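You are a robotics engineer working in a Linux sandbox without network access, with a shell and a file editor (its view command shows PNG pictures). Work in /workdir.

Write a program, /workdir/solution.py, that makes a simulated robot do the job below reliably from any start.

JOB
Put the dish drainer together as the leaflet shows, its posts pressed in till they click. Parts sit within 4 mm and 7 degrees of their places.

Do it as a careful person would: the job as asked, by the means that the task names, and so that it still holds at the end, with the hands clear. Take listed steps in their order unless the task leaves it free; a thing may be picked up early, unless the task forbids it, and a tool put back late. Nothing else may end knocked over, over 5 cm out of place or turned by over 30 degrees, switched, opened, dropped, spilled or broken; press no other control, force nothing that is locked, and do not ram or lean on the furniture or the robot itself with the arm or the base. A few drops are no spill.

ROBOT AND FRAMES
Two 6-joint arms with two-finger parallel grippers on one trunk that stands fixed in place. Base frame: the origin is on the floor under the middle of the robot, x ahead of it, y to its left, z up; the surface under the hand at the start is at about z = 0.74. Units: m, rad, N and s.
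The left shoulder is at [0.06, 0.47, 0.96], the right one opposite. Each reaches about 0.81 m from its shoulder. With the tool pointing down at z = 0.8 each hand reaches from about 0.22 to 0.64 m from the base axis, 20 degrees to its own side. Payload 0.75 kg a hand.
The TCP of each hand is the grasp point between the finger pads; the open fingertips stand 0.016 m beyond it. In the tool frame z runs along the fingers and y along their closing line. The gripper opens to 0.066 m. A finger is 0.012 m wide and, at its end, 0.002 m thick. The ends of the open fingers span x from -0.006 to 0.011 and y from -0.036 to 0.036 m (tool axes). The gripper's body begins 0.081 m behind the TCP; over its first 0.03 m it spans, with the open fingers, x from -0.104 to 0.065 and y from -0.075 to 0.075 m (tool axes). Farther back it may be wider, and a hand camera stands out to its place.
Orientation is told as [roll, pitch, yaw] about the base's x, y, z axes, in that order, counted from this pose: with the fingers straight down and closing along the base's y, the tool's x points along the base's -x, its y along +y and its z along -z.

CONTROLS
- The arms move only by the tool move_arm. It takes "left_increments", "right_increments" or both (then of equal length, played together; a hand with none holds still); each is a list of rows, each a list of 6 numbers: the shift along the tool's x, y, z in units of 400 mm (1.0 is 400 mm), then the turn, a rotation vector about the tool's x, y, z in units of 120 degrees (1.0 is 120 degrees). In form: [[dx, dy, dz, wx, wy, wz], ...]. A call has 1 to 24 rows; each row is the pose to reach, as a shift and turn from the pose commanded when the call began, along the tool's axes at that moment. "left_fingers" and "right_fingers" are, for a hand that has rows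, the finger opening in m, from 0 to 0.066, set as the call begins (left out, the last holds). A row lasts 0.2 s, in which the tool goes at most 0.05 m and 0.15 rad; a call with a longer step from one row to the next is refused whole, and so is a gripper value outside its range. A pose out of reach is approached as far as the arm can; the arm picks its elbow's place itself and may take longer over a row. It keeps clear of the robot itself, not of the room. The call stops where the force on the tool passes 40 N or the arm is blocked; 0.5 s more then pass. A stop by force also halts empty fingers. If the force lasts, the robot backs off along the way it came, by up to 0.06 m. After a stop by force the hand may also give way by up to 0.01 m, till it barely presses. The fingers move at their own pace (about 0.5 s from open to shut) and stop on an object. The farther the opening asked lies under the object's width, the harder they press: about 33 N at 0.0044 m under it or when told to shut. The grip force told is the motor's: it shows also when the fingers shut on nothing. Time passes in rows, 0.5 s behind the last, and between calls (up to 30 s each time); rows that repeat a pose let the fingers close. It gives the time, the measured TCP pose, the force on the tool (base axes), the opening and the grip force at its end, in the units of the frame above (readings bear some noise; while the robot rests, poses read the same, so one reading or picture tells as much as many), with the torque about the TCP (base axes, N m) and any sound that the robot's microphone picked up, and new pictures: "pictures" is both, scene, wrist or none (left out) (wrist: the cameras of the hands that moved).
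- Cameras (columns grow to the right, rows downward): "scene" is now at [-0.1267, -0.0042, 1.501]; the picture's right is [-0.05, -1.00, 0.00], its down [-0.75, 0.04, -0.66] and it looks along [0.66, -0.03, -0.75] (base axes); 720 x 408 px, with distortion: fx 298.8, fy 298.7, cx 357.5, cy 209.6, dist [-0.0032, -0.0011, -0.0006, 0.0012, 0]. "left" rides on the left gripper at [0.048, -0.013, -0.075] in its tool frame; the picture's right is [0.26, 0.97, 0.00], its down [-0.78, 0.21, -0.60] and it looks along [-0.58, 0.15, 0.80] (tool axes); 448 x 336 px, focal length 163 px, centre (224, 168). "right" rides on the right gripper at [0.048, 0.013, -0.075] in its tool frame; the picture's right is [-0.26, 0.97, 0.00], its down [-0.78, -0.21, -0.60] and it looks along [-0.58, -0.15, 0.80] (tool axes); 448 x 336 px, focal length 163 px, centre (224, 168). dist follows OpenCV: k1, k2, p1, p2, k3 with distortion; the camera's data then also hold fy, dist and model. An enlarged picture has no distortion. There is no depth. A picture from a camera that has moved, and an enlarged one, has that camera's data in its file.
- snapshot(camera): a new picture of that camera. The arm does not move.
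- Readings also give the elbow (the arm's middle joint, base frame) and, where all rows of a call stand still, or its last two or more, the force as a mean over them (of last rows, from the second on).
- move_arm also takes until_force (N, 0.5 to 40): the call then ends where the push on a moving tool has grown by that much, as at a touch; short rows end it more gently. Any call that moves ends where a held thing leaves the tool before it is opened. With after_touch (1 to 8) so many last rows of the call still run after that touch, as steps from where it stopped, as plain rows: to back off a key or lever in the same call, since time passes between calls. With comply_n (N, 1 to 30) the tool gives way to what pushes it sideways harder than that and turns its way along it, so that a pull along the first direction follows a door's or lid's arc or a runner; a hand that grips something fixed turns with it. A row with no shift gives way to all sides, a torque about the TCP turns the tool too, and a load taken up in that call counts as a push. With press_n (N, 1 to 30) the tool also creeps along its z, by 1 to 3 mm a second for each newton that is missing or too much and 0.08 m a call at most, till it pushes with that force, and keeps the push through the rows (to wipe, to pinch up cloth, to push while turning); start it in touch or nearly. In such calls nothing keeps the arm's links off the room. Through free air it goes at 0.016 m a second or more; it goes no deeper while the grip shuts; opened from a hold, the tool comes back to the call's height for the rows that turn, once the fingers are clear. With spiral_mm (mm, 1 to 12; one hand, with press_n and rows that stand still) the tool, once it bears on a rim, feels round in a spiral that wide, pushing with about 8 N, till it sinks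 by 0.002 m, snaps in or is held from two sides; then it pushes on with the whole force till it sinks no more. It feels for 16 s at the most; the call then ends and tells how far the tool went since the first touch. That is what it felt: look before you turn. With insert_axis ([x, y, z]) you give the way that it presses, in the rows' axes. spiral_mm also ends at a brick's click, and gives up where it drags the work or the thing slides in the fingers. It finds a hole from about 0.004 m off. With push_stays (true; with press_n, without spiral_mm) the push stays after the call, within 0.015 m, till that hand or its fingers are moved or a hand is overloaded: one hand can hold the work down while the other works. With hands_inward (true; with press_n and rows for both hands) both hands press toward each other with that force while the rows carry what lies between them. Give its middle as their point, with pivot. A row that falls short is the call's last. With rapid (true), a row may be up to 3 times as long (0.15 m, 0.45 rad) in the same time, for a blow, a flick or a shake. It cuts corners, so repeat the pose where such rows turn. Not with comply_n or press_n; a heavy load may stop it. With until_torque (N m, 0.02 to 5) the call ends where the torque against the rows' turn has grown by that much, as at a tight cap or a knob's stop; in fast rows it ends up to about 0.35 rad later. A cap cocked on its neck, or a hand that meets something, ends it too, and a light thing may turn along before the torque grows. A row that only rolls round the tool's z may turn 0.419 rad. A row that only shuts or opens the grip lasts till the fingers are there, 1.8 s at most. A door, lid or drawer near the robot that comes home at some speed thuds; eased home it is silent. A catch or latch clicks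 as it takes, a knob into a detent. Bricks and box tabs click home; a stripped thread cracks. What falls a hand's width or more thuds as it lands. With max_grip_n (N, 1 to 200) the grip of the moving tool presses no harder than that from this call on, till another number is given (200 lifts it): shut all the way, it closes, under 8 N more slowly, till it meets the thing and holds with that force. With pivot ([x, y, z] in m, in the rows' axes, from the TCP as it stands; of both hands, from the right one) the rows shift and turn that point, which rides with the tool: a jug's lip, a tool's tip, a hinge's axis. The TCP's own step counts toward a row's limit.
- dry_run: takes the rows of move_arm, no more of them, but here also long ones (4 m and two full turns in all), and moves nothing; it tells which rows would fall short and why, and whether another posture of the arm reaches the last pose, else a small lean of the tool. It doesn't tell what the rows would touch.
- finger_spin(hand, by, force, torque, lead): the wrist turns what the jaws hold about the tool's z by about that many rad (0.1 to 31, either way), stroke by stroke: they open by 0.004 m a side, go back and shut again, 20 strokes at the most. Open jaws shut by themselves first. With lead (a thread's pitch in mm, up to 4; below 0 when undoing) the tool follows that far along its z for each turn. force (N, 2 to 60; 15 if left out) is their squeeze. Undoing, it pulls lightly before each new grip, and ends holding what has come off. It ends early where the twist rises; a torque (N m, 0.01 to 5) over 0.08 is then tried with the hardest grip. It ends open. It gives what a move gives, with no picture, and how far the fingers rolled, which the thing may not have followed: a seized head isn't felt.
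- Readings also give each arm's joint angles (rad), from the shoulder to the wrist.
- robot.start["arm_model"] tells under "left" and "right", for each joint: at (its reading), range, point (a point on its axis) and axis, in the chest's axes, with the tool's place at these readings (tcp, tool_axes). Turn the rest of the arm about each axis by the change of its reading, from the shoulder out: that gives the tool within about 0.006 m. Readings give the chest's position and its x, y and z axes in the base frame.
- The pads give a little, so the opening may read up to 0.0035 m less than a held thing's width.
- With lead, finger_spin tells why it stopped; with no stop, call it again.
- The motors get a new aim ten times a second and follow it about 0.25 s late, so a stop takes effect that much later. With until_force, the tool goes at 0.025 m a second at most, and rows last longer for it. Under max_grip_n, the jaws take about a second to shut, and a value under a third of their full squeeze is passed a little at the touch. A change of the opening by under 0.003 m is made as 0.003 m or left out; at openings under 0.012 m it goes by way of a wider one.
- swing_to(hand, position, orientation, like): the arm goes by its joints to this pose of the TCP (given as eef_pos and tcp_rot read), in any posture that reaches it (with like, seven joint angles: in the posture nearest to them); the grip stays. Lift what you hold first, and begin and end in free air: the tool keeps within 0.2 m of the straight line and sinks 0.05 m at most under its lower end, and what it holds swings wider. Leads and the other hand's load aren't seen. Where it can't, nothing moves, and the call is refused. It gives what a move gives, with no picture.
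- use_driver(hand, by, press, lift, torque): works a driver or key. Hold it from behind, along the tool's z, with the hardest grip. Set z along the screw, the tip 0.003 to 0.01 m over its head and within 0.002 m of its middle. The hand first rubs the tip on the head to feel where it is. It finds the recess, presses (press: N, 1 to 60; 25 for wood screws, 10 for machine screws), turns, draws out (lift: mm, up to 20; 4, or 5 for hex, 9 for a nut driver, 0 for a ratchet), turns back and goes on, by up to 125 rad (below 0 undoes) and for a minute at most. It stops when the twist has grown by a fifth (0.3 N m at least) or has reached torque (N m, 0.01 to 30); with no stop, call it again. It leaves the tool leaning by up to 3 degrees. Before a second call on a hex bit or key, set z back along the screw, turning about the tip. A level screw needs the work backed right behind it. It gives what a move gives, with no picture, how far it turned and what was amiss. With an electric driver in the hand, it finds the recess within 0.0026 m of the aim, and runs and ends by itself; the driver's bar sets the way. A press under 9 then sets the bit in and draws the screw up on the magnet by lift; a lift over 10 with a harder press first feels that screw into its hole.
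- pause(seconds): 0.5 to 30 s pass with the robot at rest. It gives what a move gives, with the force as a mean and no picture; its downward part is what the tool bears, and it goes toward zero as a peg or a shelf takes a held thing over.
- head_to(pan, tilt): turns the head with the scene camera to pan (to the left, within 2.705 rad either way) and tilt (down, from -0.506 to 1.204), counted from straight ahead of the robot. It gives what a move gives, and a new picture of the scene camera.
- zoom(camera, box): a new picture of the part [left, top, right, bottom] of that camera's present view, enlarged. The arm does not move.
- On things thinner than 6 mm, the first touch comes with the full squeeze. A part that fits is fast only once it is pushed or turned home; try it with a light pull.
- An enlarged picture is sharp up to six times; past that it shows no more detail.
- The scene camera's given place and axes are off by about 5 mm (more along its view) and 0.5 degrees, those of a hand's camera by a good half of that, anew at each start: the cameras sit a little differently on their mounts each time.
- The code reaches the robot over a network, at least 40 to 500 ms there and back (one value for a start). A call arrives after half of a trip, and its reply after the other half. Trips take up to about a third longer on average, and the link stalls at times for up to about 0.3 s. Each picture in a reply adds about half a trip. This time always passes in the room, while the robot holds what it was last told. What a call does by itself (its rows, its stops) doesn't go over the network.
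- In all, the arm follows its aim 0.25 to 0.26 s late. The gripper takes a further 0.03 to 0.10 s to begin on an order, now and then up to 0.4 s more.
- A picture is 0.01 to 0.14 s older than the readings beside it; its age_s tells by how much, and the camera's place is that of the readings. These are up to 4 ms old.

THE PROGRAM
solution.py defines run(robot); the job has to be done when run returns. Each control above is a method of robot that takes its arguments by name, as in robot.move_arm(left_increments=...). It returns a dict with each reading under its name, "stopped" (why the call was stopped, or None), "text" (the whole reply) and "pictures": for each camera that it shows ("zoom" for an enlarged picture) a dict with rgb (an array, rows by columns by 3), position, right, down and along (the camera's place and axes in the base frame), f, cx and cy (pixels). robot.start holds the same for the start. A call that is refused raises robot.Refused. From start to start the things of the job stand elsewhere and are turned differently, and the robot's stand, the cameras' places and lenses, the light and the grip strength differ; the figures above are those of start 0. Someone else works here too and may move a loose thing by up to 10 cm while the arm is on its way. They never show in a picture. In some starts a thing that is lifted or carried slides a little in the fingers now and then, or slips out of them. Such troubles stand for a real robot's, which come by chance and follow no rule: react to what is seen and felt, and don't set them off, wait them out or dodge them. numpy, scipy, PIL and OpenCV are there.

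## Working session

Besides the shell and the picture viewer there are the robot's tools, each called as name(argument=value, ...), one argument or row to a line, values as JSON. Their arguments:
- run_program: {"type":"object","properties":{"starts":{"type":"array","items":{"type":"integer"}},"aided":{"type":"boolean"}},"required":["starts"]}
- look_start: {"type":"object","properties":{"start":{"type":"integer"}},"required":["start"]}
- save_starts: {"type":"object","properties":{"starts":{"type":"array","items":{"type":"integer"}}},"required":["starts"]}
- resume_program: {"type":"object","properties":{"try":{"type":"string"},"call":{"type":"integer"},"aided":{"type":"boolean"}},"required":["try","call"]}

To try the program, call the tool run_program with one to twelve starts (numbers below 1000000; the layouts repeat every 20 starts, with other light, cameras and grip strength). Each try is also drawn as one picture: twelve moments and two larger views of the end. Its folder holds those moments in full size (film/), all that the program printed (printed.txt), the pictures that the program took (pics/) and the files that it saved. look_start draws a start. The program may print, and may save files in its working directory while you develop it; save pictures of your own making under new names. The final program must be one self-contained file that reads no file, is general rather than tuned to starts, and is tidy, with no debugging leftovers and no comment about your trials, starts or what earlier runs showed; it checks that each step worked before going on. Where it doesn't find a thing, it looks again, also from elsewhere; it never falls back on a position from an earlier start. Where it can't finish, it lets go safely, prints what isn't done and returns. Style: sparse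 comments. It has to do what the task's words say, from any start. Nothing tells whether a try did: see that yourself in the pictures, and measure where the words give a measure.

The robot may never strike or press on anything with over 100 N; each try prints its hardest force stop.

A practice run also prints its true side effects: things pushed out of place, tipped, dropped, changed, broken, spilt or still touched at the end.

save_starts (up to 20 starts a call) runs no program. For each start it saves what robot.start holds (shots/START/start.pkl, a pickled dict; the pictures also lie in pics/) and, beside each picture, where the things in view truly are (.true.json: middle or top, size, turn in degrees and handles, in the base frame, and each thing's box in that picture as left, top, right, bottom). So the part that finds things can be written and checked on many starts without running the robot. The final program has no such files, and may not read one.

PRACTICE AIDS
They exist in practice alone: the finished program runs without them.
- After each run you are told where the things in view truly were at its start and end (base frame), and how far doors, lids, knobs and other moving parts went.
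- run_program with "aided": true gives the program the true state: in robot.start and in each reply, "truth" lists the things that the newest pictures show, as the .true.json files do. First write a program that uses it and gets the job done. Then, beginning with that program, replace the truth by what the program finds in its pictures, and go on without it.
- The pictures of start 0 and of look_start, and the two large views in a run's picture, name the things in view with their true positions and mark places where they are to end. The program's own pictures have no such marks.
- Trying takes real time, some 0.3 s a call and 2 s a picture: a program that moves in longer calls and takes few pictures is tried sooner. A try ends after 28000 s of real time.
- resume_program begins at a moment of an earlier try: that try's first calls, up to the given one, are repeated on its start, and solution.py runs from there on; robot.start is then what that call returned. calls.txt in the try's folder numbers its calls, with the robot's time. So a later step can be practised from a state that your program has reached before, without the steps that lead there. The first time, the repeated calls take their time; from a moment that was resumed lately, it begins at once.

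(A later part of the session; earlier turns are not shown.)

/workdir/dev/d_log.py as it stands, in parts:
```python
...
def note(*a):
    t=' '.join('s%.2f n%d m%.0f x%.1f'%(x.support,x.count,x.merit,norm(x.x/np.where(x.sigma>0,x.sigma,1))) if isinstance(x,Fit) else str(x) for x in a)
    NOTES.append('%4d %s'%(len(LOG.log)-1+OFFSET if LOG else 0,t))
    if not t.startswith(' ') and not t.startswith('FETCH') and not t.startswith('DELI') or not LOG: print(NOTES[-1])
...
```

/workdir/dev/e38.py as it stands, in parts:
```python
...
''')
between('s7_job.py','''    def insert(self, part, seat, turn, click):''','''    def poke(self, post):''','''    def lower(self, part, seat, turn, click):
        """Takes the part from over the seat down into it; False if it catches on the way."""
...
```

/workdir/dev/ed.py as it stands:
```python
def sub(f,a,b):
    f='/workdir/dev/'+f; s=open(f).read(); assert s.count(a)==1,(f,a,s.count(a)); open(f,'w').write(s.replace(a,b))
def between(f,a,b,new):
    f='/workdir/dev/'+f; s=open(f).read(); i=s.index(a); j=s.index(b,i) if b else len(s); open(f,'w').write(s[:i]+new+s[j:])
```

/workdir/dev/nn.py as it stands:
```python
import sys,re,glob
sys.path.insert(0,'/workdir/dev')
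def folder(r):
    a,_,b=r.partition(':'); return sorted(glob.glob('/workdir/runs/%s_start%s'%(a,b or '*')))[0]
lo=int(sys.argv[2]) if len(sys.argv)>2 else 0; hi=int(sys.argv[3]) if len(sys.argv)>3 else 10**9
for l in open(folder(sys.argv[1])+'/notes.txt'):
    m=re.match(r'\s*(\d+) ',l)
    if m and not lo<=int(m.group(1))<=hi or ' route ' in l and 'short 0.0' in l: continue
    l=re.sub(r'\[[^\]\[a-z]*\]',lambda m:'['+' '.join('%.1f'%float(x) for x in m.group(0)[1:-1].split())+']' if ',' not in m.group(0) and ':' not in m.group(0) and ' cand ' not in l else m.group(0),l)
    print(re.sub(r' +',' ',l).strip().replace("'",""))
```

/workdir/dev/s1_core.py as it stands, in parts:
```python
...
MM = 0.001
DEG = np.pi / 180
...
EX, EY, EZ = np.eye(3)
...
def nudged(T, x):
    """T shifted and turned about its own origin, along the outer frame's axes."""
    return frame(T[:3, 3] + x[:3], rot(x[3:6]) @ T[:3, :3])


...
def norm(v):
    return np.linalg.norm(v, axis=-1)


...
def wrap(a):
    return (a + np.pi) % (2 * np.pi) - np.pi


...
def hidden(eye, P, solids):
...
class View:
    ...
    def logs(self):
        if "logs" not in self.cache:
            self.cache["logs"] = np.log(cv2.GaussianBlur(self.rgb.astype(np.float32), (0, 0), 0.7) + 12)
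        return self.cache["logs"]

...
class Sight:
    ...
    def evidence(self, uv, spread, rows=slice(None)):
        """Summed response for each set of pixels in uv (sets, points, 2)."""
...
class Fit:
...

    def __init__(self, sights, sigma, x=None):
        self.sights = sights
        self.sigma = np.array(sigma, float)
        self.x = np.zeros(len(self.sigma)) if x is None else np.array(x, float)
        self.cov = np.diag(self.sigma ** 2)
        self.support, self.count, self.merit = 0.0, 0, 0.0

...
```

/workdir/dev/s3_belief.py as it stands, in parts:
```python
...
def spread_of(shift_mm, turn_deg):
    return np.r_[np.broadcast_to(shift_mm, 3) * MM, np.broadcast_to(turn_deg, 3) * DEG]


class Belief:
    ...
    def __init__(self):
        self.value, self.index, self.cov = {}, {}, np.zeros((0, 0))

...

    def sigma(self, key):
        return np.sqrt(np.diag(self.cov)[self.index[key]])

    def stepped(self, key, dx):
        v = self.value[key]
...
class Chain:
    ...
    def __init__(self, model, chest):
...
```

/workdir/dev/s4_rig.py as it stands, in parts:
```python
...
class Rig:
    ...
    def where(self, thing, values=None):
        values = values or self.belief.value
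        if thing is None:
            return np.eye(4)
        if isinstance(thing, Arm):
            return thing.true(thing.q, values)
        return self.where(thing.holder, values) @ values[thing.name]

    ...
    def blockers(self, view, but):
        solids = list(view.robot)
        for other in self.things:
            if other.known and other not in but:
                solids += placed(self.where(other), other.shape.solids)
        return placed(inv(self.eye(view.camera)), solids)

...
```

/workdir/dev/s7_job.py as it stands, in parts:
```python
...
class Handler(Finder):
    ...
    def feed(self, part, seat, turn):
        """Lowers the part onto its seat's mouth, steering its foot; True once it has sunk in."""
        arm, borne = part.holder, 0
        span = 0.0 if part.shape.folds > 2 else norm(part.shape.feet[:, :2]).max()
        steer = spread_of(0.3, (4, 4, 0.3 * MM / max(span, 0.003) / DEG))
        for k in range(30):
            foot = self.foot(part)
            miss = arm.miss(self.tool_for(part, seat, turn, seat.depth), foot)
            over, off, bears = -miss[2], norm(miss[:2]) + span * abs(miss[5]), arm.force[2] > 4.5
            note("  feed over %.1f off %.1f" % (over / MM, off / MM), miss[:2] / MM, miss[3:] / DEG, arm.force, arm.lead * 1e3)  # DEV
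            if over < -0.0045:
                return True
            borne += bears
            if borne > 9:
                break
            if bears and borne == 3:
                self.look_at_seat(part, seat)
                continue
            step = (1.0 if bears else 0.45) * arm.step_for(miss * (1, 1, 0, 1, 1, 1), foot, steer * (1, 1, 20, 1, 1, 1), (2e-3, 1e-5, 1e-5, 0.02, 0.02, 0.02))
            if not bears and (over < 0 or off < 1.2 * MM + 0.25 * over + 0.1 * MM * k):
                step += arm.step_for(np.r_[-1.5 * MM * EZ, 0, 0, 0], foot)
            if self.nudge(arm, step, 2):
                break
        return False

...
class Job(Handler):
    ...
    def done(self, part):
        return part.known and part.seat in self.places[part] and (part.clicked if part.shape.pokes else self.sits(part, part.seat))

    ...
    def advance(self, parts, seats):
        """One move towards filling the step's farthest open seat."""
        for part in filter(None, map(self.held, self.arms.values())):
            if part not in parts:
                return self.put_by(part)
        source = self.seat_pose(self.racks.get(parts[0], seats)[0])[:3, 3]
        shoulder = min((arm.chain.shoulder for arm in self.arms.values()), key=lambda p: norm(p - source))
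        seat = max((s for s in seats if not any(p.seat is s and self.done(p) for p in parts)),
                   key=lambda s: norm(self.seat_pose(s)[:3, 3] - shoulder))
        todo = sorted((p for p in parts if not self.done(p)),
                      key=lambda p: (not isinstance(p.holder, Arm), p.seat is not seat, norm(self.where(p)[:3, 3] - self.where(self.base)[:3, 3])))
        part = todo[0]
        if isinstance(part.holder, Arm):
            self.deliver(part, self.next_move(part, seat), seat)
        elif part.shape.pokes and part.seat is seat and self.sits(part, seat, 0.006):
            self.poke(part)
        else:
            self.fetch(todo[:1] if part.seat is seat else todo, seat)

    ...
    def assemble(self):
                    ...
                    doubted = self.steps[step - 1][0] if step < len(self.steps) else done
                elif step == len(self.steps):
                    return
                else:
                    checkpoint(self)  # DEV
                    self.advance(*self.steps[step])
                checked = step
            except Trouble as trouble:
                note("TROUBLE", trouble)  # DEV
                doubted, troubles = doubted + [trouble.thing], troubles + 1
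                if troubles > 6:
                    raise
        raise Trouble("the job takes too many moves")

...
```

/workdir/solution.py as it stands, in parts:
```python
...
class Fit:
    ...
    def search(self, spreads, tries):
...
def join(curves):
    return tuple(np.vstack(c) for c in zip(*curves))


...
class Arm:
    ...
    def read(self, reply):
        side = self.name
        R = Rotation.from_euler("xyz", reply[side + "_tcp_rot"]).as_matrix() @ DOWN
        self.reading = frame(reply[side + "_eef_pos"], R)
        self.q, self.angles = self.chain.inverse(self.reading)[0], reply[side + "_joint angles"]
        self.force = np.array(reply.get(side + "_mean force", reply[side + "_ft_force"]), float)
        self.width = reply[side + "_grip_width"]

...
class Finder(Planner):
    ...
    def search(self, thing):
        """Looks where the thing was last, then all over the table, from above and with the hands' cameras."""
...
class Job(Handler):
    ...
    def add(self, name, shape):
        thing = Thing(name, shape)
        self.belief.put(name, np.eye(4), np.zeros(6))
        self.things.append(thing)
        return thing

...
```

```bash
cd /workdir/runs; for d in 038_*; do echo $d snaps $(grep -c "snap" $d/notes.txt) $(grep -i "leant\|blocked\|ADRIFT\|REFUSED\|thud" $d/notes.txt | cut -c1-120 | tr '\n' ';'); done; cd ../dev; python nn.py 038:176 925 1010 | cut -c1-130 | grep -v "draw h" | head -90
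```

```text
038_start174 snaps 4
038_start176 snaps 4
038_start177 snaps 4
038_start179 snaps 4
038_start184 snaps 4
038_start187 snaps 4
038_start190 snaps 4
038_start195 snaps 4
925 see post board [scene] 0 s0.70 n293 m85 x1.3
925 see post 4 [right, scene] 0 s0.83 n134 m35 x0.9
932 grip 12.6 [1.0 0.6 -0.6] [0.1 -0.3 -0.3]
939 see post board [right, scene] 0 s0.74 n354 m122 x0.9
939 host moved [-1.1 -0.2 -0.9] [-0.1 0.5 -0.2]
943 see post board [right, scene] 0 s0.74 n353 m121 x0.7
943 host moved [-1.1 -0.2 -0.7] [-0.1 0.5 -0.2]
944 plan [0.1 right 59]
944 DELIVER post 4 0.06 True
948 see base [right, scene, left] 0 s0.64 n287 m74 x0.9
948 see post 4 [right, scene, left] 0 s0.84 n155 m50 x1.1
948 standing [1.3 30.9 0.3]
949 feed over 9.7 off 0.9 [0.7 -0.6] [-0.1 -0.3 -0.0] [1.3 1.0 2.2] [0.3 -7.8 0.4 0.1 -2.2 1.2]
950 feed over 6.3 off 1.1 [1.1 -0.1] [-0.1 -0.3 0.0] [1.5 1.2 1.4] [-0.1 -7.7 -6.0 -0.1 3.3 0.2]
951 feed over 3.9 off 0.9 [0.3 -0.9] [-0.1 -0.2 -0.1] [-2.1 -1.7 0.8] [-0.0 -11.3 -2.7 -1.8 -1.2 1.4]
952 feed over 2.3 off 1.2 [0.3 -1.1] [-0.2 -0.1 -0.1] [1.4 1.5 1.3] [-0.4 -10.7 -4.3 -3.0 1.8 1.0]
953 feed over 1.8 off 1.0 [0.3 -0.9] [-0.2 -0.1 -0.1] [-0.2 -0.5 0.8] [-0.2 -8.7 -4.7 -4.7 -3.0 1.1]
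954 feed over 0.4 off 1.8 [-1.6 -0.6] [-0.2 0.2 -0.0] [1.7 1.7 1.1] [0.3 -8.4 -5.6 -0.9 2.6 0.0]
955 feed over 0.0 off 2.4 [-2.2 -0.9] [-0.2 0.4 -0.1] [0.9 0.7 3.8] [-0.1 -6.2 -6.7 2.1 7.1 0.8]
956 feed over 0.0 off 2.3 [-2.1 -1.0] [-0.3 0.3 -0.0] [1.6 0.9 6.6] [0.5 -6.2 -6.7 1.9 10.6 0.5]
957 feed over 0.0 off 2.5 [1.1 2.3] [0.3 -0.4 0.1] [-2.9 -3.5 3.2] [1.2 -6.0 -4.1 3.2 -1.5 0.1]
958 feed over -0.2 off 0.4 [0.0 0.5] [-0.1 -0.3 0.0] [1.6 1.3 5.7] [2.0 -7.2 -3.7 0.7 2.5 2.7]
959 feed over -0.2 off 0.4 [0.0 0.4] [-0.1 -0.3 0.1] [1.5 0.6 7.1] [1.8 -7.2 -3.7 2.4 1.3 0.3]
962 see base [right, scene, left] 0 s0.62 n256 m63 x0.9
962 see post 4 [right, scene, left] 0 s0.75 n144 m37 x2.0
962 standing [2.6 12.9 1.8]
962 feed over -0.1 off 2.6 [-2.1 -1.5] [-1.4 1.1 0.1] [1.5 0.6 7.1] [1.8 -7.2 -3.7 2.4 1.3 0.3]
963 feed over -0.2 off 1.0 [-1.0 -0.4] [-1.2 1.0 0.1] [1.8 1.1 7.4] [1.7 -5.1 -7.2 4.4 7.7 0.2]
964 feed over -0.4 off 0.5 [-0.5 0.1] [-1.1 0.8 -0.0] [1.4 0.3 5.3] [2.3 -6.9 -3.5 4.3 5.1 2.4]
965 feed over -0.4 off 0.4 [-0.3 -0.0] [-1.1 0.8 -0.0] [-1.0 -2.1 5.2] [2.1 -7.0 -3.5 5.8 5.9 2.2]
966 feed over -0.4 off 0.7 [-0.6 -0.3] [-1.1 0.8 -0.0] [3.8 3.5 9.0] [2.0 -6.3 -5.1 6.7 9.7 2.1]
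967 feed over -0.4 off 0.6 [-0.0 -0.6] [-1.3 0.6 0.0] [0.5 -1.1 5.8] [3.4 -6.5 -4.6 1.9 10.7 4.1]
968 feed over -0.5 off 1.0 [0.7 0.7] [-1.0 0.4 0.1] [-1.6 -2.7 3.5] [2.9 -7.3 -2.3 3.2 4.7 1.1]
969 feed over -0.6 off 1.0 [0.6 0.8] [-0.9 0.5 0.1] [-2.1 -3.0 5.0] [2.1 -5.9 -0.2 5.4 -7.5 0.2]
975 see base [right, scene, left] 0 s0.58 n278 m56 x2.2
975 see post 4 [right, scene, left] 0 s0.75 n144 m38 x3.2
975 standing [3.4 27.8 3.8]
978 feed over 8.1 off 1.0 [0.4 -0.9] [-0.2 0.3 -0.1] [-6.0 -6.9 -0.5] [-2.5 -11.7 -11.1 1.2 3.8 1.5]
979 feed over 7.6 off 0.9 [-0.1 -0.9] [-0.2 0.3 -0.1] [-6.5 -7.0 -0.9] [-1.9 -12.4 -6.5 -0.3 -5.6 2.1]
980 feed over 6.9 off 1.0 [-0.5 -0.9] [-0.2 0.3 -0.1] [-4.6 -4.7 0.0] [-1.4 -12.8 -3.0 -1.2 -7.3 2.6]
981 feed over 6.9 off 2.1 [-1.4 -1.6] [-0.4 0.4 -0.1] [-1.1 -0.9 0.5] [-1.1 -10.9 -2.1 -1.7 -4.2 3.0]
982 feed over 3.3 off 1.9 [-1.2 -1.6] [-0.4 0.4 -0.1] [1.9 2.6 1.2] [-1.4 -11.6 -7.9 -1.8 5.7 2.9]
983 feed over 2.1 off 0.3 [-0.3 -0.2] [-0.2 0.2 -0.0] [-2.6 -2.0 0.5] [-1.0 -11.3 -6.7 -1.9 1.5 1.2]
984 feed over 1.7 off 0.2 [-0.2 0.1] [-0.1 0.1 -0.0] [-3.5 -3.6 0.3] [-0.8 -11.7 -2.1 -1.7 -8.0 1.2]
985 feed over 1.5 off 0.4 [-0.4 0.1] [-0.1 0.1 -0.0] [-2.3 -2.8 0.8] [-0.6 -10.9 0.8 -1.5 -11.4 1.4]
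986 feed over 0.6 off 1.3 [-1.0 -0.8] [-0.2 0.3 -0.0] [-0.6 -0.8 1.1] [-0.8 -9.8 0.1 -1.1 -7.3 1.3]
987 feed over -0.6 off 1.6 [-1.3 -0.9] [-0.2 0.3 -0.0] [-0.1 -0.2 1.6] [-0.5 -10.7 2.9 -0.8 -6.9 1.6]
988 feed over -1.8 off 2.1 [-1.7 -1.2] [-0.4 0.4 -0.0] [1.2 1.5 1.3] [-0.4 -8.1 -1.4 -0.4 0.5 1.9]
989 feed over -5.1 off 1.2 [-1.0 -0.6] [-0.2 0.3 -0.0] [0.8 1.6 1.6] [-0.5 -9.2 -5.1 0.2 5.7 1.9]
992 see base [right, scene, left] 0 s0.62 n254 m65 x0.9
992 see post 4 [right, scene, left] 0 s0.85 n126 m39 x1.8
992 standing [0.2 8.1 0.6]
993 sink h 5.9 [1.1 1.2] [-0.4 -0.1 -0.5] [5.0 4.8 -0.3]
994 sink h 3.0 [-0.2 0.1] [-0.6 0.1 -0.1] [-4.0 -4.2 1.2]
995 sink h 0.3 [-0.4 0.1] [-0.2 0.3 -0.3] [-5.2 -5.8 0.7]
995 press [0.0 0.0 0.0] [-5.2 -5.8 0.7] [-0.6 -6.0 -18.4 2.9 5.9 1.6]
996 press [0.3 0.6 -0.3] [-0.1 -0.8 5.9] [-0.1 -1.6 -5.8 1.0 5.2 0.8]
997 press [-0.1 0.3 -0.4] [2.5 2.8 10.6] [-1.0 8.0 -0.5 -0.8 9.1 0.4]
998 press [0.0 0.4 -0.5] [1.4 2.1 14.5] [-1.4 14.2 5.0 -1.6 5.8 0.2]
999 press [0.0 0.3 -0.6] [1.4 2.1 16.6] [-1.2 22.0 9.3 -1.6 5.3 0.3]
1000 press [0.1 0.2 -0.6] [-2.4 -2.4 18.1] [-0.8 29.5 14.3 -1.3 4.2 0.6]
1001 TEXT None [heard: snap]
1001 press [0.4 0.3 -1.8] [8.1 8.7 22.9] [-0.6 39.9 16.4 -1.3 19.1 1.0]
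1009 see post 4 [scene, right] 0 s0.78 n123 m27 x0.7
1009 PLACED post 4 [0.2 -0.1 0.5]
```

View /workdir/runs/038_start190/film.png

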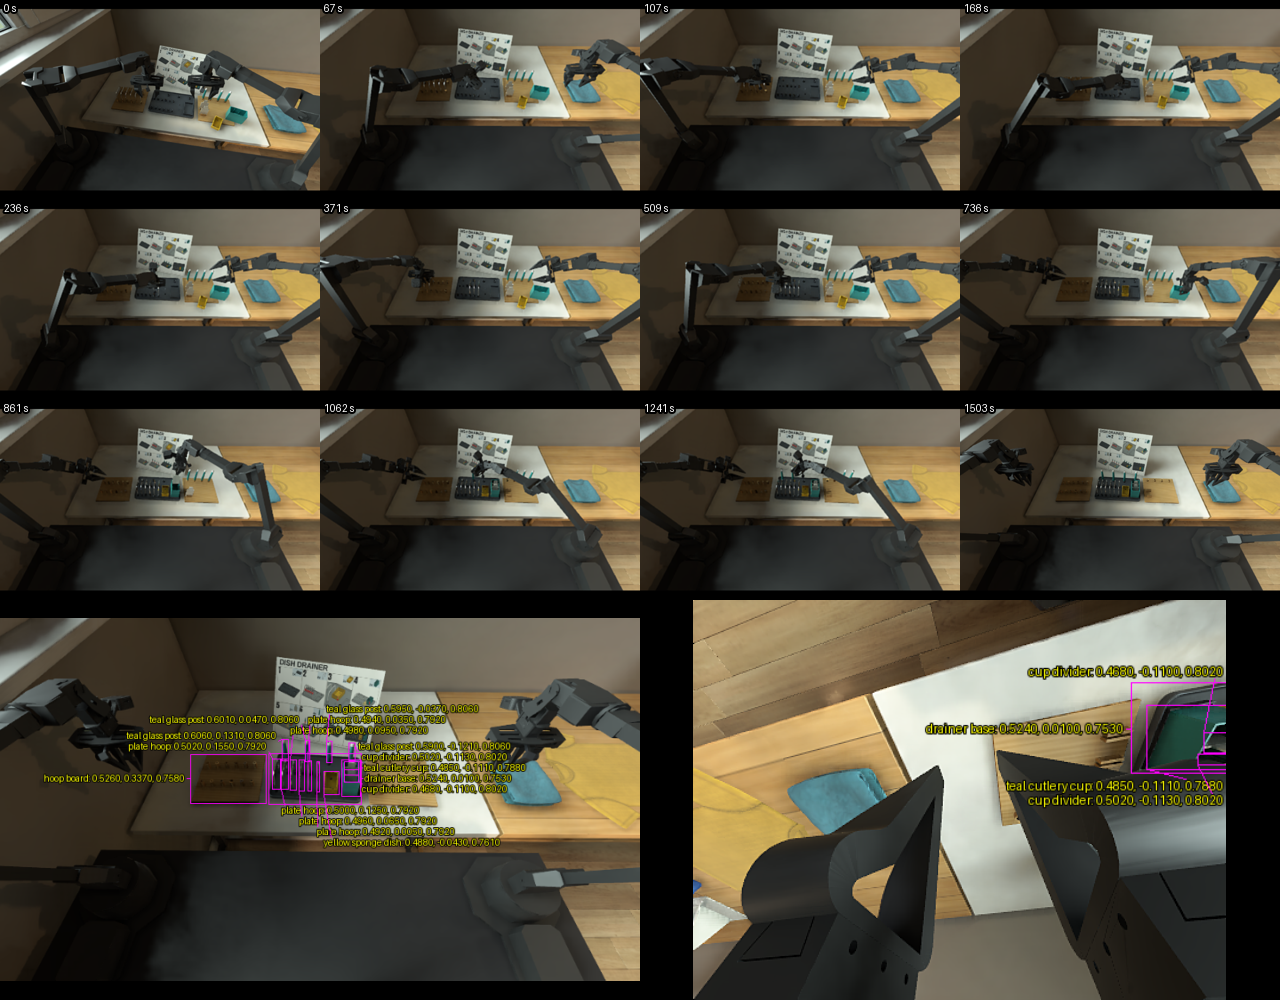

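```bash
cd /workdir/dev; mkdir -p old/v38; cp s?_*.py d_log.py old/v38/; python - <<'E'
from ed import *
sub('s7_job.py','''                note("TROUBLE", trouble)  # DEV
''','''                note("TROUBLE", trouble)  # DEV
                print("Looking again: %s." % trouble)
''')
E
cat > final.py <<'E'
import re,glob
head='''"""Puts the dish drainer together: hoops, sponge dish, cutlery cup, dividers, then the posts till they click.

Edge models of the parts are fitted to the pictures. One joint estimate holds the parts' poses and the
errors of the arms and cameras, and every move is steered by it and checked afterwards.
"""
'''
src=''.join(open(f).read() for f in sorted(glob.glob('/workdir/dev/s[1-7]_*.py')))
src=''.join(l for l in src.splitlines(True) if not l.rstrip().endswith('# DEV'))
open('/workdir/solution.py','w').write(head+src)
names=set(re.findall(r'def (\w+)',src))|set(re.findall(r'self\.(\w+)',src))|set(re.findall(r'^\s*([A-Z_]{2,}) =',src,re.M))
print('once:',[n for n in names if len(re.findall(r'\b%s\b'%n,src))<2])
print('long:',[(k+1,len(l)) for k,l in enumerate(src.split('\n')) if len(l)>140])
print(len(src.split('\n')),'lines')
E
ls s[1-7]_*.py; python final.py; python -m pyflakes ../solution.py; grep -n "note(\|DEV\|checkpoint\|open(\|pickle\|truth" ../solution.py; grep -n "#" ../solution.py
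```

```text
s1_core.py
s2_models.py
s3_belief.py
s4_rig.py
s5_plan.py
s6_find.py
s7_job.py
once: ['wrap']
long: [(217, 143), (671, 146), (689, 141), (728, 141), (1268, 141), (1404, 143), (1890, 158), (2172, 147)]
2274 lines
23:# ---------------------------------------------------------------- geometry
142:# ---------------------------------------------------------------- edges
143:# A row holds a point, its tangent, its outward side, the picture channel that
144:# shows it, and the sign of that channel's outward change (0: either).
192:# ---------------------------------------------------------------- pictures
447:# ---------------------------------------------------------------- the gripper
528:# ---------------------------------------------------------------- the kit
529:# Sizes in mm. Each thing's origin is the middle of its underside.
531:RESCUE = 4.0  # the cost of grasps meant for parts that have fallen over
674:        # A pinch on the straight bar lets the hoop swing; the bend does not.
763:        # Seen nearly from above, the shaft loses its colour.
803:# ---------------------------------------------------------------- belief
865:# ---------------------------------------------------------------- arms
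1045:# ---------------------------------------------------------------- moving and looking
1314:# ---------------------------------------------------------------- planning
1535:# ---------------------------------------------------------------- finding things
1734:# ---------------------------------------------------------------- handling parts
1990:# ---------------------------------------------------------------- the job
python3.13: No module named pyflakes
```

```bash
cd /workdir/dev; cat > lint.py <<'E'
import ast,builtins,symtable,re
src=open('/workdir/solution.py').read(); tree=ast.parse(src)
top=symtable.symtable(src,'s','exec'); G={s.get_name() for s in top.get_symbols() if s.is_assigned() or s.is_imported()}|set(dir(builtins))
used=set()
def walk(t):
    for s in t.get_symbols():
        if s.is_global() and s.is_referenced():
            used.add(s.get_name())
            if s.get_name() not in G: print('undefined',t.get_name(),s.get_name())
    for c in t.get_children(): walk(c)
walk(top)
print('unused globals',[s.get_name() for s in top.get_symbols() if s.get_name() not in used])
for f in ast.walk(tree):
    if isinstance(f,ast.FunctionDef):
        loads={n.id for n in ast.walk(f) if isinstance(n,ast.Name) and isinstance(n.ctx,ast.Load)}
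        st={n.id for n in ast.walk(f) if isinstance(n,ast.Name) and isinstance(n.ctx,ast.Store)}|{a.arg for a in f.args.args}
        u=st-loads-{'_','self','cls'}
        if u: print('unused in',f.name,u)
attrs_l={n.attr for n in ast.walk(tree) if isinstance(n,ast.Attribute) and isinstance(n.ctx,ast.Load)}|{n.id for n in ast.walk(tree) if isinstance(n,ast.Name) and isinstance(n.ctx,ast.Load)}
print('attrs never read',{n.attr for n in ast.walk(tree) if isinstance(n,ast.Attribute) and isinstance(n.ctx,ast.Store)}-attrs_l)
for c in ast.walk(tree):
    if isinstance(c,ast.ClassDef):
        for f in c.body:
            if isinstance(f,ast.FunctionDef) and f.name!='__init__' and not re.search(r'\.%s\b'%f.name,src): print('method never used',c.name,f.name)
E
python lint.py; grep -n "\.sigma(\|weight\|\.project(\|\.rays(" ../solution.py | cut -c1-150; for n in 217 671 689 728 1268 1404 1890 2172; do sed -n "$((n+5))p" ../solution.py; done; grep -n "wrap(" *.py | cut -c1-80 | head
```

```text
unused globals ['wrap', 'run']
attrs never read set()
218:            uv = old.pixels(self.rays(pixels) @ self.pose[:3, :3] @ self.told[:3, :3].T @ old.told[:3, :3]).reshape(self.h, self.w, 2)
241:        d = self.rays(uv)
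283:            weight = size ** 2 / (size ** 2 + 0.035 ** 2)
289:                maps.append(cv2.convertScaleAbs(np.square(np.square(c)) * weight, alpha=127))
307:    def __init__(self, view, edges, place, blockers=(), weight=1.0):
308:        self.view, self.edges, self.place, self.blockers, self.weight = view, edges, place, blockers, weight
402:            points = sum(len(j) * s.weight for j, s in zip(J, sights))
409:                total = sum(s.weight * s.evidence(s.uv[rows] + (Z @ j.reshape(-1, len(scale)).T).reshape(len(Z), -1, 2),
433:            trust = np.concatenate([s.weight / (1 + (0.25 * MM * s.view.f / s.depth) ** 2) for s in sights])
1555:        places = places[on_table(places) & (view.rays(grid)[:, 2] < -0.2)]
1603:            cv2.fillConvexPoly(mask, cv2.convexHull(view.project(thing.first).astype(np.int32)), 1)
2085:            return view.logs()[tuple(view.project(points).clip(0, (view.w - 1, view.h - 1)).astype(int).T[::-1])]
                low, high = (cv2.remap(op(old.logs(), reach), uv.astype(np.float32), None, cv2.INTER_LINEAR) for op in (cv2.erode, cv2.dilate))
        for y, z, across in ((45, 56, EY), (-45, 56, EY), (45, 36, EY), (-45, 36, EY), (38.4, 78.4, unit(EY + EZ)), (-38.4, 78.4, unit(EY - EZ))):
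        pinches = [(23.5, y, EX, abs(y) / 50) for y in (0, -12, 12, -24, 24)] + [(x, 40.5, EY, 0.3 + abs(x) / 30) for x in (0, -5, 5, -9, 9)]
        edgewise = [tips((0, -1.5, z), EX, -EY, width, RESCUE, range(0, 56, 11), 6) for z, width in ((86, 26), (60, 49), (40, 49), (20, 49))]
        sights = [Sight(view, thing.shape.visible, lambda x, T=p[0], L=root[6 * k:6 * k + 6]: nudged(T, L @ x), self.blockers(view, [thing]))
                seen = arm.whole.inside(arm.whole.pixels(apply(inv(arm.mount), P)), 8) & ~hidden(arm.mount[:3, 3], P, Gripper.fingers(g.width))
            step = (1.0 if bears else 0.45) * arm.step_for(miss * (1, 1, 0, 1, 1, 1), foot, steer * (1, 1, 20, 1, 1, 1), (2e-3, 1e-5, 1e-5, 0.02, 0.02, 0.02))
                      key=lambda p: (not isinstance(p.holder, Arm), p.seat is not seat, norm(self.where(p)[:3, 3] - self.where(self.base)[:3, 3])))
f7.py:15:        j.put(p,T,np.zeros(6)); c=j.plan(p,j.places[p][0])[0]; res.appe
s1_core.py:83:def wrap(a):
sol_023.py:86:def wrap(a):
```

```bash
cd /workdir/dev; grep -n "Fit(" ../solution.py | cut -c1-160; python - <<'E'
from ed import *
sub('s1_core.py','''def wrap(a):
    return (a + np.pi) % (2 * np.pi) - np.pi


''','')
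sub('s3_belief.py','''    def sigma(self, key):
        return np.sqrt(np.diag(self.cov)[self.index[key]])

''','')
sub('s1_core.py','''blockers=(), weight=1.0):
        self.view, self.edges, self.place, self.blockers, self.weight = view, edges, place, blockers, weight''','''blockers=()):
        self.view, self.edges, self.place, self.blockers = view, edges, place, blockers''')
sub('s1_core.py','''points = sum(len(j) * s.weight for j, s in zip(J, sights))
            motion = sum(j.reshape(-1, len(scale)).T @ j.reshape(-1, len(scale)) for j in J) / sum(map(len, J))''','''points = sum(map(len, J))
            motion = sum(j.reshape(-1, len(scale)).T @ j.reshape(-1, len(scale)) for j in J) / points''')
sub('s1_core.py','''total = sum(s.weight * s.evidence(s.uv[rows] + (Z @ j.reshape(-1, len(scale)).T).reshape(len(Z), -1, 2),
                                                  spread, rows) for s, j in zip(sights, J))''','''total = sum(s.evidence(s.uv[rows] + (Z @ j.reshape(-1, len(scale)).T).reshape(len(Z), -1, 2), spread, rows)
                            for s, j in zip(sights, J))''')
sub('s1_core.py','[s.weight / (1 + (0.25','[1 / (1 + (0.25')
sub('s1_core.py','''    def __init__(self, sights, sigma, x=None):''','''    def __init__(self, sights, sigma):''')
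sub('s1_core.py','''np.zeros(len(self.sigma)) if x is None else np.array(x, float)''','''np.zeros(len(self.sigma))''')
sub('s1_core.py','''                low, high = (cv2.remap(op(old.logs(), reach), uv.astype(np.float32), None, cv2.INTER_LINEAR) for op in (cv2.erode, cv2.dilate))''','''                low, high = (cv2.remap(op(old.logs(), reach), uv.astype(np.float32), None, cv2.INTER_LINEAR)
                             for op in (cv2.erode, cv2.dilate))''')
sub('s2_models.py','''(-45, 36, EY), (38.4''','''(-45, 36, EY),
                             (38.4''')
sub('s2_models.py','''(0, -12, 12, -24, 24)] + [(x, 40.5''','''(0, -12, 12, -24, 24)]
        pinches += [(x, 40.5''')
sub('s2_models.py','''range(0, 56, 11), 6) for z, width''','''range(0, 56, 11), 6)
                    for z, width''')
sub('s4_rig.py','''nudged(T, L @ x), self.blockers(view, [thing]))
                  for k,''','''nudged(T, L @ x),
                        self.blockers(view, [thing])) for k,''')
sub('s5_plan.py''',''', P)), 8) & ~hidden(''',''', P)), 8)
                seen &= ~hidden(''')
sub('s7_job.py','''steer = spread_of(0.3, (4, 4, 0.3 * MM / max(span, 0.003) / DEG))''','''steer = spread_of(0.3, (4, 4, 0.3 * MM / max(span, 0.003) / DEG)) * (1, 1, 20, 1, 1, 1)
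        freedom = (2e-3, 1e-5, 1e-5, 0.02, 0.02, 0.02)''')
sub('s7_job.py','''foot, steer * (1, 1, 20, 1, 1, 1), (2e-3, 1e-5, 1e-5, 0.02, 0.02, 0.02))''','''foot, steer, freedom)''')
sub('s7_job.py','''        todo = sorted((p for p in parts if not self.done(p)),
                      key=lambda p: (not isinstance(p.holder, Arm), p.seat is not seat, norm(self.where(p)[:3, 3] - self.where(self.base)[:3, 3])))''','''        middle = self.where(self.base)[:3, 3]
        todo = sorted((p for p in parts if not self.done(p)),
                      key=lambda p: (not isinstance(p.holder, Arm), p.seat is not seat, norm(self.where(p)[:3, 3] - middle)))''')
E
sh mk.sh; python b2.py 0 7 10 | grep -v Looking; python final.py; python lint.py; python -c "
import importlib.util as u
s=u.spec_from_file_location('s','/workdir/solution.py'); m=u.module_from_spec(s); s.loader.exec_module(m); print('ok')"; md5sum ../solution.py; cp ../solution.py final_a.py
```

```text
1275:        fit = Fit(sights, np.ones(len(root))).find(tries)
1308:        fit = Fit([Sight(view, lambda eye: edges, lambda x: nudged(T, root @ x))], np.ones(6)).find(3000)
1619:            fit = Fit([sight], loose).search([8, 4, 2], 2000).refine()
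0  h:L10 h:L30 h:L10 h:L10 h:L10 h:L10 s:R6w c:R12 d:R20 d:R10 p:R40>b p:L40 p:R40>b p:L40 p:R40 p:R25 6s
7  h:L30 h:L30 h:L10 h:L10 h:L10 h:L10 s:R0w>[ 0.24 -0.04] s:L0w c:R12>[ 0.25 -0.1 ] c:L12 d:L40 d:L30 p:R10>b p:L0 p:R35 p:R15 p:R0 9s
10  h:L30 h:L30 h:L30 h:L10 h:L10 h:L10 s:R6w c:R0 d:R20 d:R10 p:R60>b p:L35 p:R60 p:R40 p:R25 6s
once: []
long: []
2274 lines
unused globals ['run']
attrs never read set()
ok
92cc1c3cc3f5841e4dd4782305ca180f  ../solution.py
```

run_program(
  starts=[200,201,202,203,205,206,208,209],
)

```text
start 200: the simulator could not run this start; take another

start 201: the program ran to its end; ended at 1580 s after 971 calls; force stops 0; side effects: none; picture: runs/039_start201/film.png
truly, at the start (base frame, m): drainer base middle [0.423, 0.022, 0.753], turned -88.0 degrees; plate hoop middle [0.421, 0.427, 0.794], turned -92.0 degrees; plate hoop middle [0.419, 0.391, 0.794], turned -92.0 degrees; plate hoop middle [0.418, 0.355, 0.794], turned -92.0 degrees; plate hoop middle [0.417, 0.319, 0.794], turned -92.0 degrees; plate hoop middle [0.415, 0.283, 0.794], turned -92.0 degrees; plate hoop middle [0.414, 0.247, 0.794], turned -92.0 degrees; teal cutlery cup middle [0.347, -0.397, 0.79], turned 109.0 degrees; cup divider middle [0.413, -0.219, 0.8], turned -91.0 degrees; cup divider middle [0.361, -0.218, 0.8], turned -91.0 degrees; yellow sponge dish middle [0.412, -0.304, 0.763], turned -91.0 degrees; teal glass post middle [0.518, -0.223, 0.807], turned -91.0 degrees; teal glass post middle [0.517, -0.279, 0.807], turned -91.0 degrees; teal glass post middle [0.517, -0.335, 0.807], turned -91.0 degrees; teal glass post middle [0.516, -0.391, 0.807], turned -91.0 degrees; hoop board middle [0.417, 0.337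, 0.758], turned -92.0 degrees
truly, at the end (base frame, m): drainer base middle [0.422, 0.021, 0.753], turned -88.0 degrees; plate hoop middle [0.385, 0.163, 0.792], turned 92.0 degrees; plate hoop middle [0.386, 0.133, 0.792], turned 92.0 degrees; plate hoop middle [0.387, 0.105, 0.792], turned 92.0 degrees; plate hoop middle [0.388, 0.073, 0.792], turned 92.0 degrees; plate hoop middle [0.389, 0.043, 0.792], turned 92.0 degrees; plate hoop middle [0.39, 0.015, 0.792], turned 92.0 degrees; teal cutlery cup middle [0.395, -0.104, 0.788], turned 92.0 degrees; cup divider middle [0.411, -0.103, 0.802], turned 92.0 degrees; cup divider middle [0.378, -0.105, 0.802], turned 92.0 degrees; yellow sponge dish middle [0.392, -0.035, 0.761], turned -88.0 degrees; teal glass post middle [0.492, 0.15, 0.806], turned -136.0 degrees; teal glass post middle [0.495, 0.066, 0.806], turned 33.0 degrees; teal glass post middle [0.498, -0.018, 0.806], turned -57.0 degrees; teal glass post middle [0.5, -0.102, 0.806], turned -47.0 degrees; hoop board middle [0.418, 0.337, 0.758], turned -92.0 degrees
Looking again: the hoop 1 is not seen in its place.
The dish drainer is put together.

start 202: the program ran to its end; ended at 1620 s after 962 calls; force stops 0; side effects: none; picture: runs/039_start202/film.png
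truly, at the start (base frame, m): drainer base middle [0.414, -0.002, 0.753], turned -91.0 degrees; plate hoop middle [0.384, 0.428, 0.794], turned -98.0 degrees; plate hoop middle [0.379, 0.392, 0.794], turned -98.0 degrees; plate hoop middle [0.373, 0.356, 0.794], turned -98.0 degrees; plate hoop middle [0.368, 0.321, 0.794], turned -98.0 degrees; plate hoop middle [0.363, 0.285, 0.794], turned -98.0 degrees; plate hoop middle [0.358, 0.25, 0.794], turned -98.0 degrees; teal cutlery cup middle [0.271, -0.286, 0.786], turned -176.0 degrees; cup divider middle [0.395, -0.22, 0.8], turned -91.0 degrees; cup divider middle [0.343, -0.219, 0.8], turned -91.0 degrees; yellow sponge dish middle [0.418, -0.352, 0.763], turned -169.0 degrees; teal glass post middle [0.5, -0.225, 0.807], turned -91.0 degrees; teal glass post middle [0.498, -0.281, 0.807], turned -91.0 degrees; teal glass post middle [0.497, -0.337, 0.807], turned -91.0 degrees; teal glass post middle [0.496, -0.393, 0.807], turned -91.0 degrees; post board middle [0.413, -0.308, 0.754], turned -91.0 degrees
truly, at the end (base frame, m): drainer base middle [0.414, -0.002, 0.753], turned -91.0 degrees; plate hoop middle [0.384, 0.14, 0.792], turned 89.0 degrees; plate hoop middle [0.383, 0.111, 0.792], turned 90.0 degrees; plate hoop middle [0.383, 0.081, 0.792], turned 89.0 degrees; plate hoop middle [0.382, 0.051, 0.792], turned 89.0 degrees; plate hoop middle [0.382, 0.021, 0.792], turned 89.0 degrees; plate hoop middle [0.382, -0.009, 0.792], turned 90.0 degrees; teal cutlery cup middle [0.38, -0.126, 0.788], turned -91.0 degrees; cup divider middle [0.398, -0.126, 0.802], turned -91.0 degrees; cup divider middle [0.363, -0.126, 0.802], turned -90.0 degrees; yellow sponge dish middle [0.382, -0.058, 0.761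], turned 90.0 degrees; teal glass post middle [0.489, 0.123, 0.806], turned 48.0 degrees; teal glass post middle [0.488, 0.039, 0.806], turned 57.0 degrees; teal glass post middle [0.487, -0.045, 0.806], turned 150.0 degrees; teal glass post middle [0.486, -0.129, 0.806], turned 139.0 degrees; hoop board middle [0.372, 0.339, 0.758], turned -98.0 degrees
The dish drainer is put together.

start 203: the program ran to its end; ended at 1362 s after 913 calls; force stops 0; side effects: none; picture: runs/039_start203/film.png
truly, at the start (base frame, m): drainer base middle [0.372, 0.004, 0.753], turned -91.0 degrees; plate hoop middle [0.387, 0.421, 0.794], turned -96.0 degrees; plate hoop middle [0.382, 0.385, 0.794], turned -96.0 degrees; plate hoop middle [0.378, 0.35, 0.794], turned -96.0 degrees; plate hoop middle [0.374, 0.314, 0.794], turned -96.0 degrees; plate hoop middle [0.37, 0.278, 0.794], turned -96.0 degrees; plate hoop middle [0.366, 0.242, 0.794], turned -96.0 degrees; teal cutlery cup middle [0.318, -0.397, 0.79], turned -19.0 degrees; cup divider middle [0.357, -0.219, 0.8], turned -93.0 degrees; cup divider middle [0.305, -0.217, 0.8], turned -93.0 degrees; yellow sponge dish middle [0.353, -0.304, 0.763], turned -93.0 degrees; teal glass post middle [0.462, -0.227, 0.807], turned -93.0 degrees; teal glass post middle [0.459, -0.283, 0.807], turned -93.0 degrees; teal glass post middle [0.457, -0.339, 0.807], turned -93.0 degrees; teal glass post middle [0.455, -0.394, 0.807], turned -93.0 degrees; hoop board middle [0.376, 0.332, 0.758], turned -96.0 degrees
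truly, at the end (base frame, m): drainer base middle [0.371, 0.003, 0.753], turned -91.0 degrees; plate hoop middle [0.341, 0.146, 0.792], turned 89.0 degrees; plate hoop middle [0.341, 0.116, 0.792], turned 89.0 degrees; plate hoop middle [0.341, 0.084, 0.792], turned 89.0 degrees; plate hoop middle [0.34, 0.056, 0.792], turned 89.0 degrees; plate hoop middle [0.34, 0.026, 0.792], turned 89.0 degrees; plate hoop middle [0.339, -0.004, 0.792], turned -91.0 degrees; teal cutlery cup middle [0.337, -0.121, 0.788], turned -91.0 degrees; cup divider middle [0.353, -0.121, 0.802], turned 89.0 degrees; cup divider middle [0.32, -0.121, 0.802], turned 89.0 degrees; yellow sponge dish middle [0.338, -0.053, 0.761], turned -91.0 degrees; teal glass post middle [0.447, 0.127, 0.806], turned 39.0 degrees; teal glass post middle [0.446, 0.043, 0.806], turned 100.0 degrees; teal glass post middle [0.444, -0.041, 0.806], turned -41.0 degrees; teal glass post middle [0.443, -0.125, 0.806], turned 129.0 degrees; hoop board middle [0.376, 0.332, 0.758], turned -97.0 degrees
Looking again: there is no clear way for the right hand.
The dish drainer is put together.

start 205: the simulator could not run this start; take another

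start 206: the program ran to its end; ended at 1536 s after 952 calls; force stops 0; side effects: none; picture: runs/039_start206/film.png
truly, at the start (base frame, m): drainer base middle [0.396, 0.013, 0.753], turned -98.0 degrees; plate hoop middle [0.389, 0.429, 0.794], turned -95.0 degrees; plate hoop middle [0.385, 0.393, 0.794], turned -95.0 degrees; plate hoop middle [0.382, 0.357, 0.794], turned -95.0 degrees; plate hoop middle [0.379, 0.321, 0.794], turned -95.0 degrees; plate hoop middle [0.375, 0.285, 0.794], turned -95.0 degrees; plate hoop middle [0.372, 0.249, 0.794], turned -95.0 degrees; teal cutlery cup middle [0.324, -0.37, 0.79], turned 1.0 degrees; cup divider middle [0.401, -0.24, 0.8], turned -85.0 degrees; cup divider middle [0.35, -0.245, 0.8], turned -85.0 degrees; yellow sponge dish middle [0.446, -0.42, 0.763], turned 8.0 degrees; teal glass post middle [0.506, -0.235, 0.807], turned -85.0 degrees; teal glass post middle [0.511, -0.291, 0.807], turned -85.0 degrees; teal glass post middle [0.515, -0.347, 0.807], turned -85.0 degrees; teal glass post middle [0.52, -0.402, 0.807], turned -85.0 degrees; post board middle [0.428, -0.327, 0.754], turned -85.0 degrees
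truly, at the end (base frame, m): drainer base middle [0.393, 0.011, 0.753], turned -99.0 degrees; plate hoop middle [0.384, 0.158, 0.792], turned 81.0 degrees; plate hoop middle [0.379, 0.128, 0.792], turned -99.0 degrees; plate hoop middle [0.375, 0.098, 0.792], turned -99.0 degrees; plate hoop middle [0.37, 0.068, 0.792], turned 82.0 degrees; plate hoop middle [0.365, 0.039, 0.792], turned 81.0 degrees; plate hoop middle [0.361, 0.009, 0.792], turned -99.0 degrees; teal cutlery cup middle [0.344, -0.107, 0.788], turned -98.0 degrees; cup divider middle [0.361, -0.109, 0.802], turned -98.0 degrees; cup divider middle [0.327, -0.105, 0.802], turned 81.0 degrees; yellow sponge dish middle [0.354, -0.039, 0.761], turned 82.0 degrees; teal glass post middle [0.485, 0.125, 0.806], turned 40.0 degrees; teal glass post middle [0.473, 0.042, 0.806], turned 59.0 degrees; teal glass post middle [0.46, -0.041, 0.806], turned -58.0 degrees; teal glass post middle [0.448, -0.124, 0.806], turned 132.0 degrees; hoop board middle [0.379, 0.34, 0.758], turned -95.0 degrees
The dish drainer is put together.

start 208: the simulator could not run this start; take another

start 209: the simulator could not run this start; take another
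```

```bash
cd /workdir; md5sum solution.py; ls -d runs/039*; for d in runs/039*; do echo $d $(ls $d | tr '\n' ' '); done; head -5 runs/039_start203/calls.txt | cut -c1-200; grep -c . runs/039_start203/calls.txt; df -h /workdir | tail -1; du -sh runs
```

```text
92cc1c3cc3f5841e4dd4782305ca180f  solution.py
runs/039_start200
runs/039_start201
runs/039_start202
runs/039_start203
runs/039_start205
runs/039_start206
runs/039_start208
runs/039_start209
runs/039_start200 pics printed.txt solution.py
runs/039_start201 calls.txt film film.png pics printed.txt solution.py
runs/039_start202 calls.txt film film.png pics printed.txt solution.py
runs/039_start203 calls.txt film film.png pics printed.txt solution.py
runs/039_start205 pics printed.txt solution.py
runs/039_start206 calls.txt film film.png pics printed.txt solution.py
runs/039_start208 pics printed.txt solution.py
runs/039_start209 pics printed.txt solution.py
1 0.9 s swing_to
2 1.7 s swing_to
3 5.1 s move_arm
4 6.3 s head_to
5 6.4 s zoom
913
/dev/vda        252G   16G   66G  20% /
14G	runs
```

View /workdir/runs/039_start203/film.png

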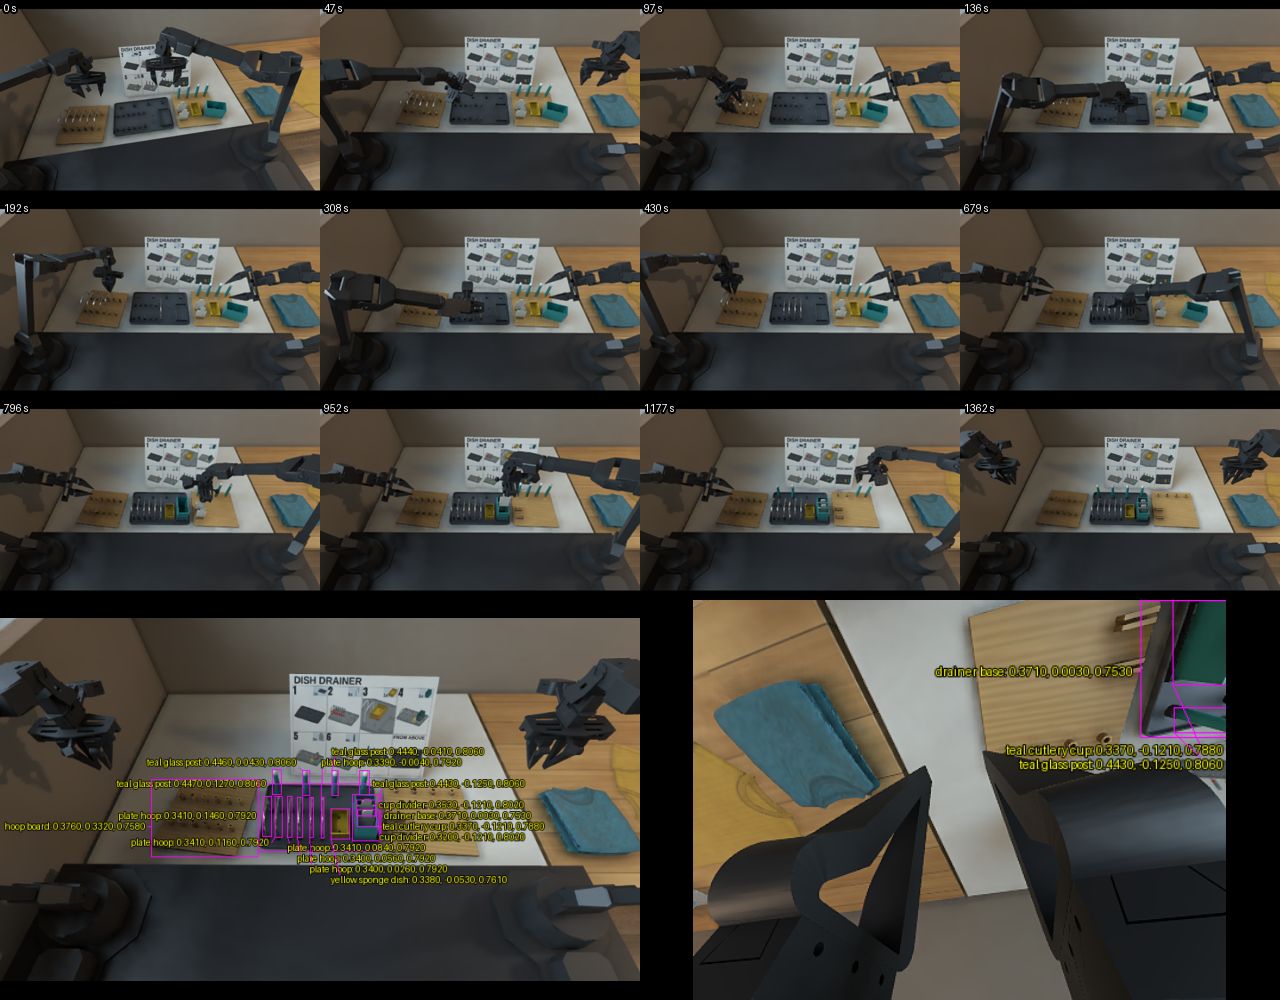

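```bash
cd /workdir/runs; for s in 200 201 202 203 205 206 208 209; do d=039_start$s; echo "$s pics $(ls $d/pics | wc -l) first $(ls -l --time-style=full-iso -tr $d/pics | sed -n 2p | awk '{print $7}' | cut -c1-8) last $(ls -l --time-style=full-iso -tr $d/pics | tail -1 | awk '{print $7,$9}') printed: $(cat $d/printed.txt | head -5 | cut -c1-200)"; done; for d in 038_*; do echo "$d pics $(ls $d/pics | wc -l) first $(ls -l --time-style=full-iso -tr $d/pics | sed -n 2p | awk '{print $7}' | cut -c1-8) last $(ls -l --time-style=full-iso -tr $d/pics | tail -1 | awk '{print $7,$9}')"; done; free -m; ps aux --sort=-%cpu | head -5 | cut -c1-160
```

```text
200 pics 334 first 00:00:00 last 00:00:00.000000000 000_left.json printed: 
201 pics 576 first 00:00:00 last 00:00:00.000000000 000_left.json printed: Looking again: the hoop 1 is not seen in its place.
The dish drainer is put together.
202 pics 568 first 00:00:00 last 00:00:00.000000000 000_left.json printed: The dish drainer is put together.
203 pics 534 first 00:00:00 last 00:00:00.000000000 000_left.json printed: Looking again: there is no clear way for the right hand.
The dish drainer is put together.
205 pics 438 first 00:00:00 last 00:00:00.000000000 000_left.json printed: 
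206 pics 556 first 00:00:00 last 00:00:00.000000000 000_left.json printed: The dish drainer is put together.
208 pics 350 first 00:00:00 last 00:00:00.000000000 000_left.json printed: Looking again: the hoop 5 does not go in.
Looking again: the hoop 6 has turned in the fingers.
Looking again: the hoop 6 is not seen in its place.
Looking again: the hoop 6 is not where it was.
Looking again: the hoop 6 is not where it was.
209 pics 246 first 00:00:00 last 00:00:00.000000000 000_left.json printed: 
038_start174 pics 592 first 00:00:00 last 00:00:00.000000000 000_left.json
038_start176 pics 608 first 00:00:00 last 00:00:00.000000000 000_left.json
038_start177 pics 568 first 00:00:00 last 00:00:00.000000000 000_left.json
038_start179 pics 566 first 00:00:00 last 00:00:00.000000000 000_left.json
038_start184 pics 576 first 00:00:00 last 00:00:00.000000000 000_left.json
038_start187 pics 568 first 00:00:00 last 00:00:00.000000000 000_left.json
038_start190 pics 562 first 00:00:00 last 00:00:00.000000000 000_left.json
038_start195 pics 578 first 00:00:00 last 00:00:00.000000000 000_left.json
               total        used        free      shared  buff/cache   available
Mem:            3984         339        3687          13         163        3645
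Swap:              0           0           0
USER       PID %CPU %MEM    VSZ   RSS TTY      STAT START   TIME COMMAND
root        51  1.3  0.0      0     0 ?        S    Dec30  21:32 [kswapd0]
root         1  0.4  0.3  68128 15884 ?        S<Ll Dec30   7:20 /process_api --firecracker-init --addr 0.0.0.0:2024 --max-ws-buffer-size 32768 --block-local-co
root     26556  0.1  0.0      0     0 ?        I    10:42   0:05 [kdamond.0]
```

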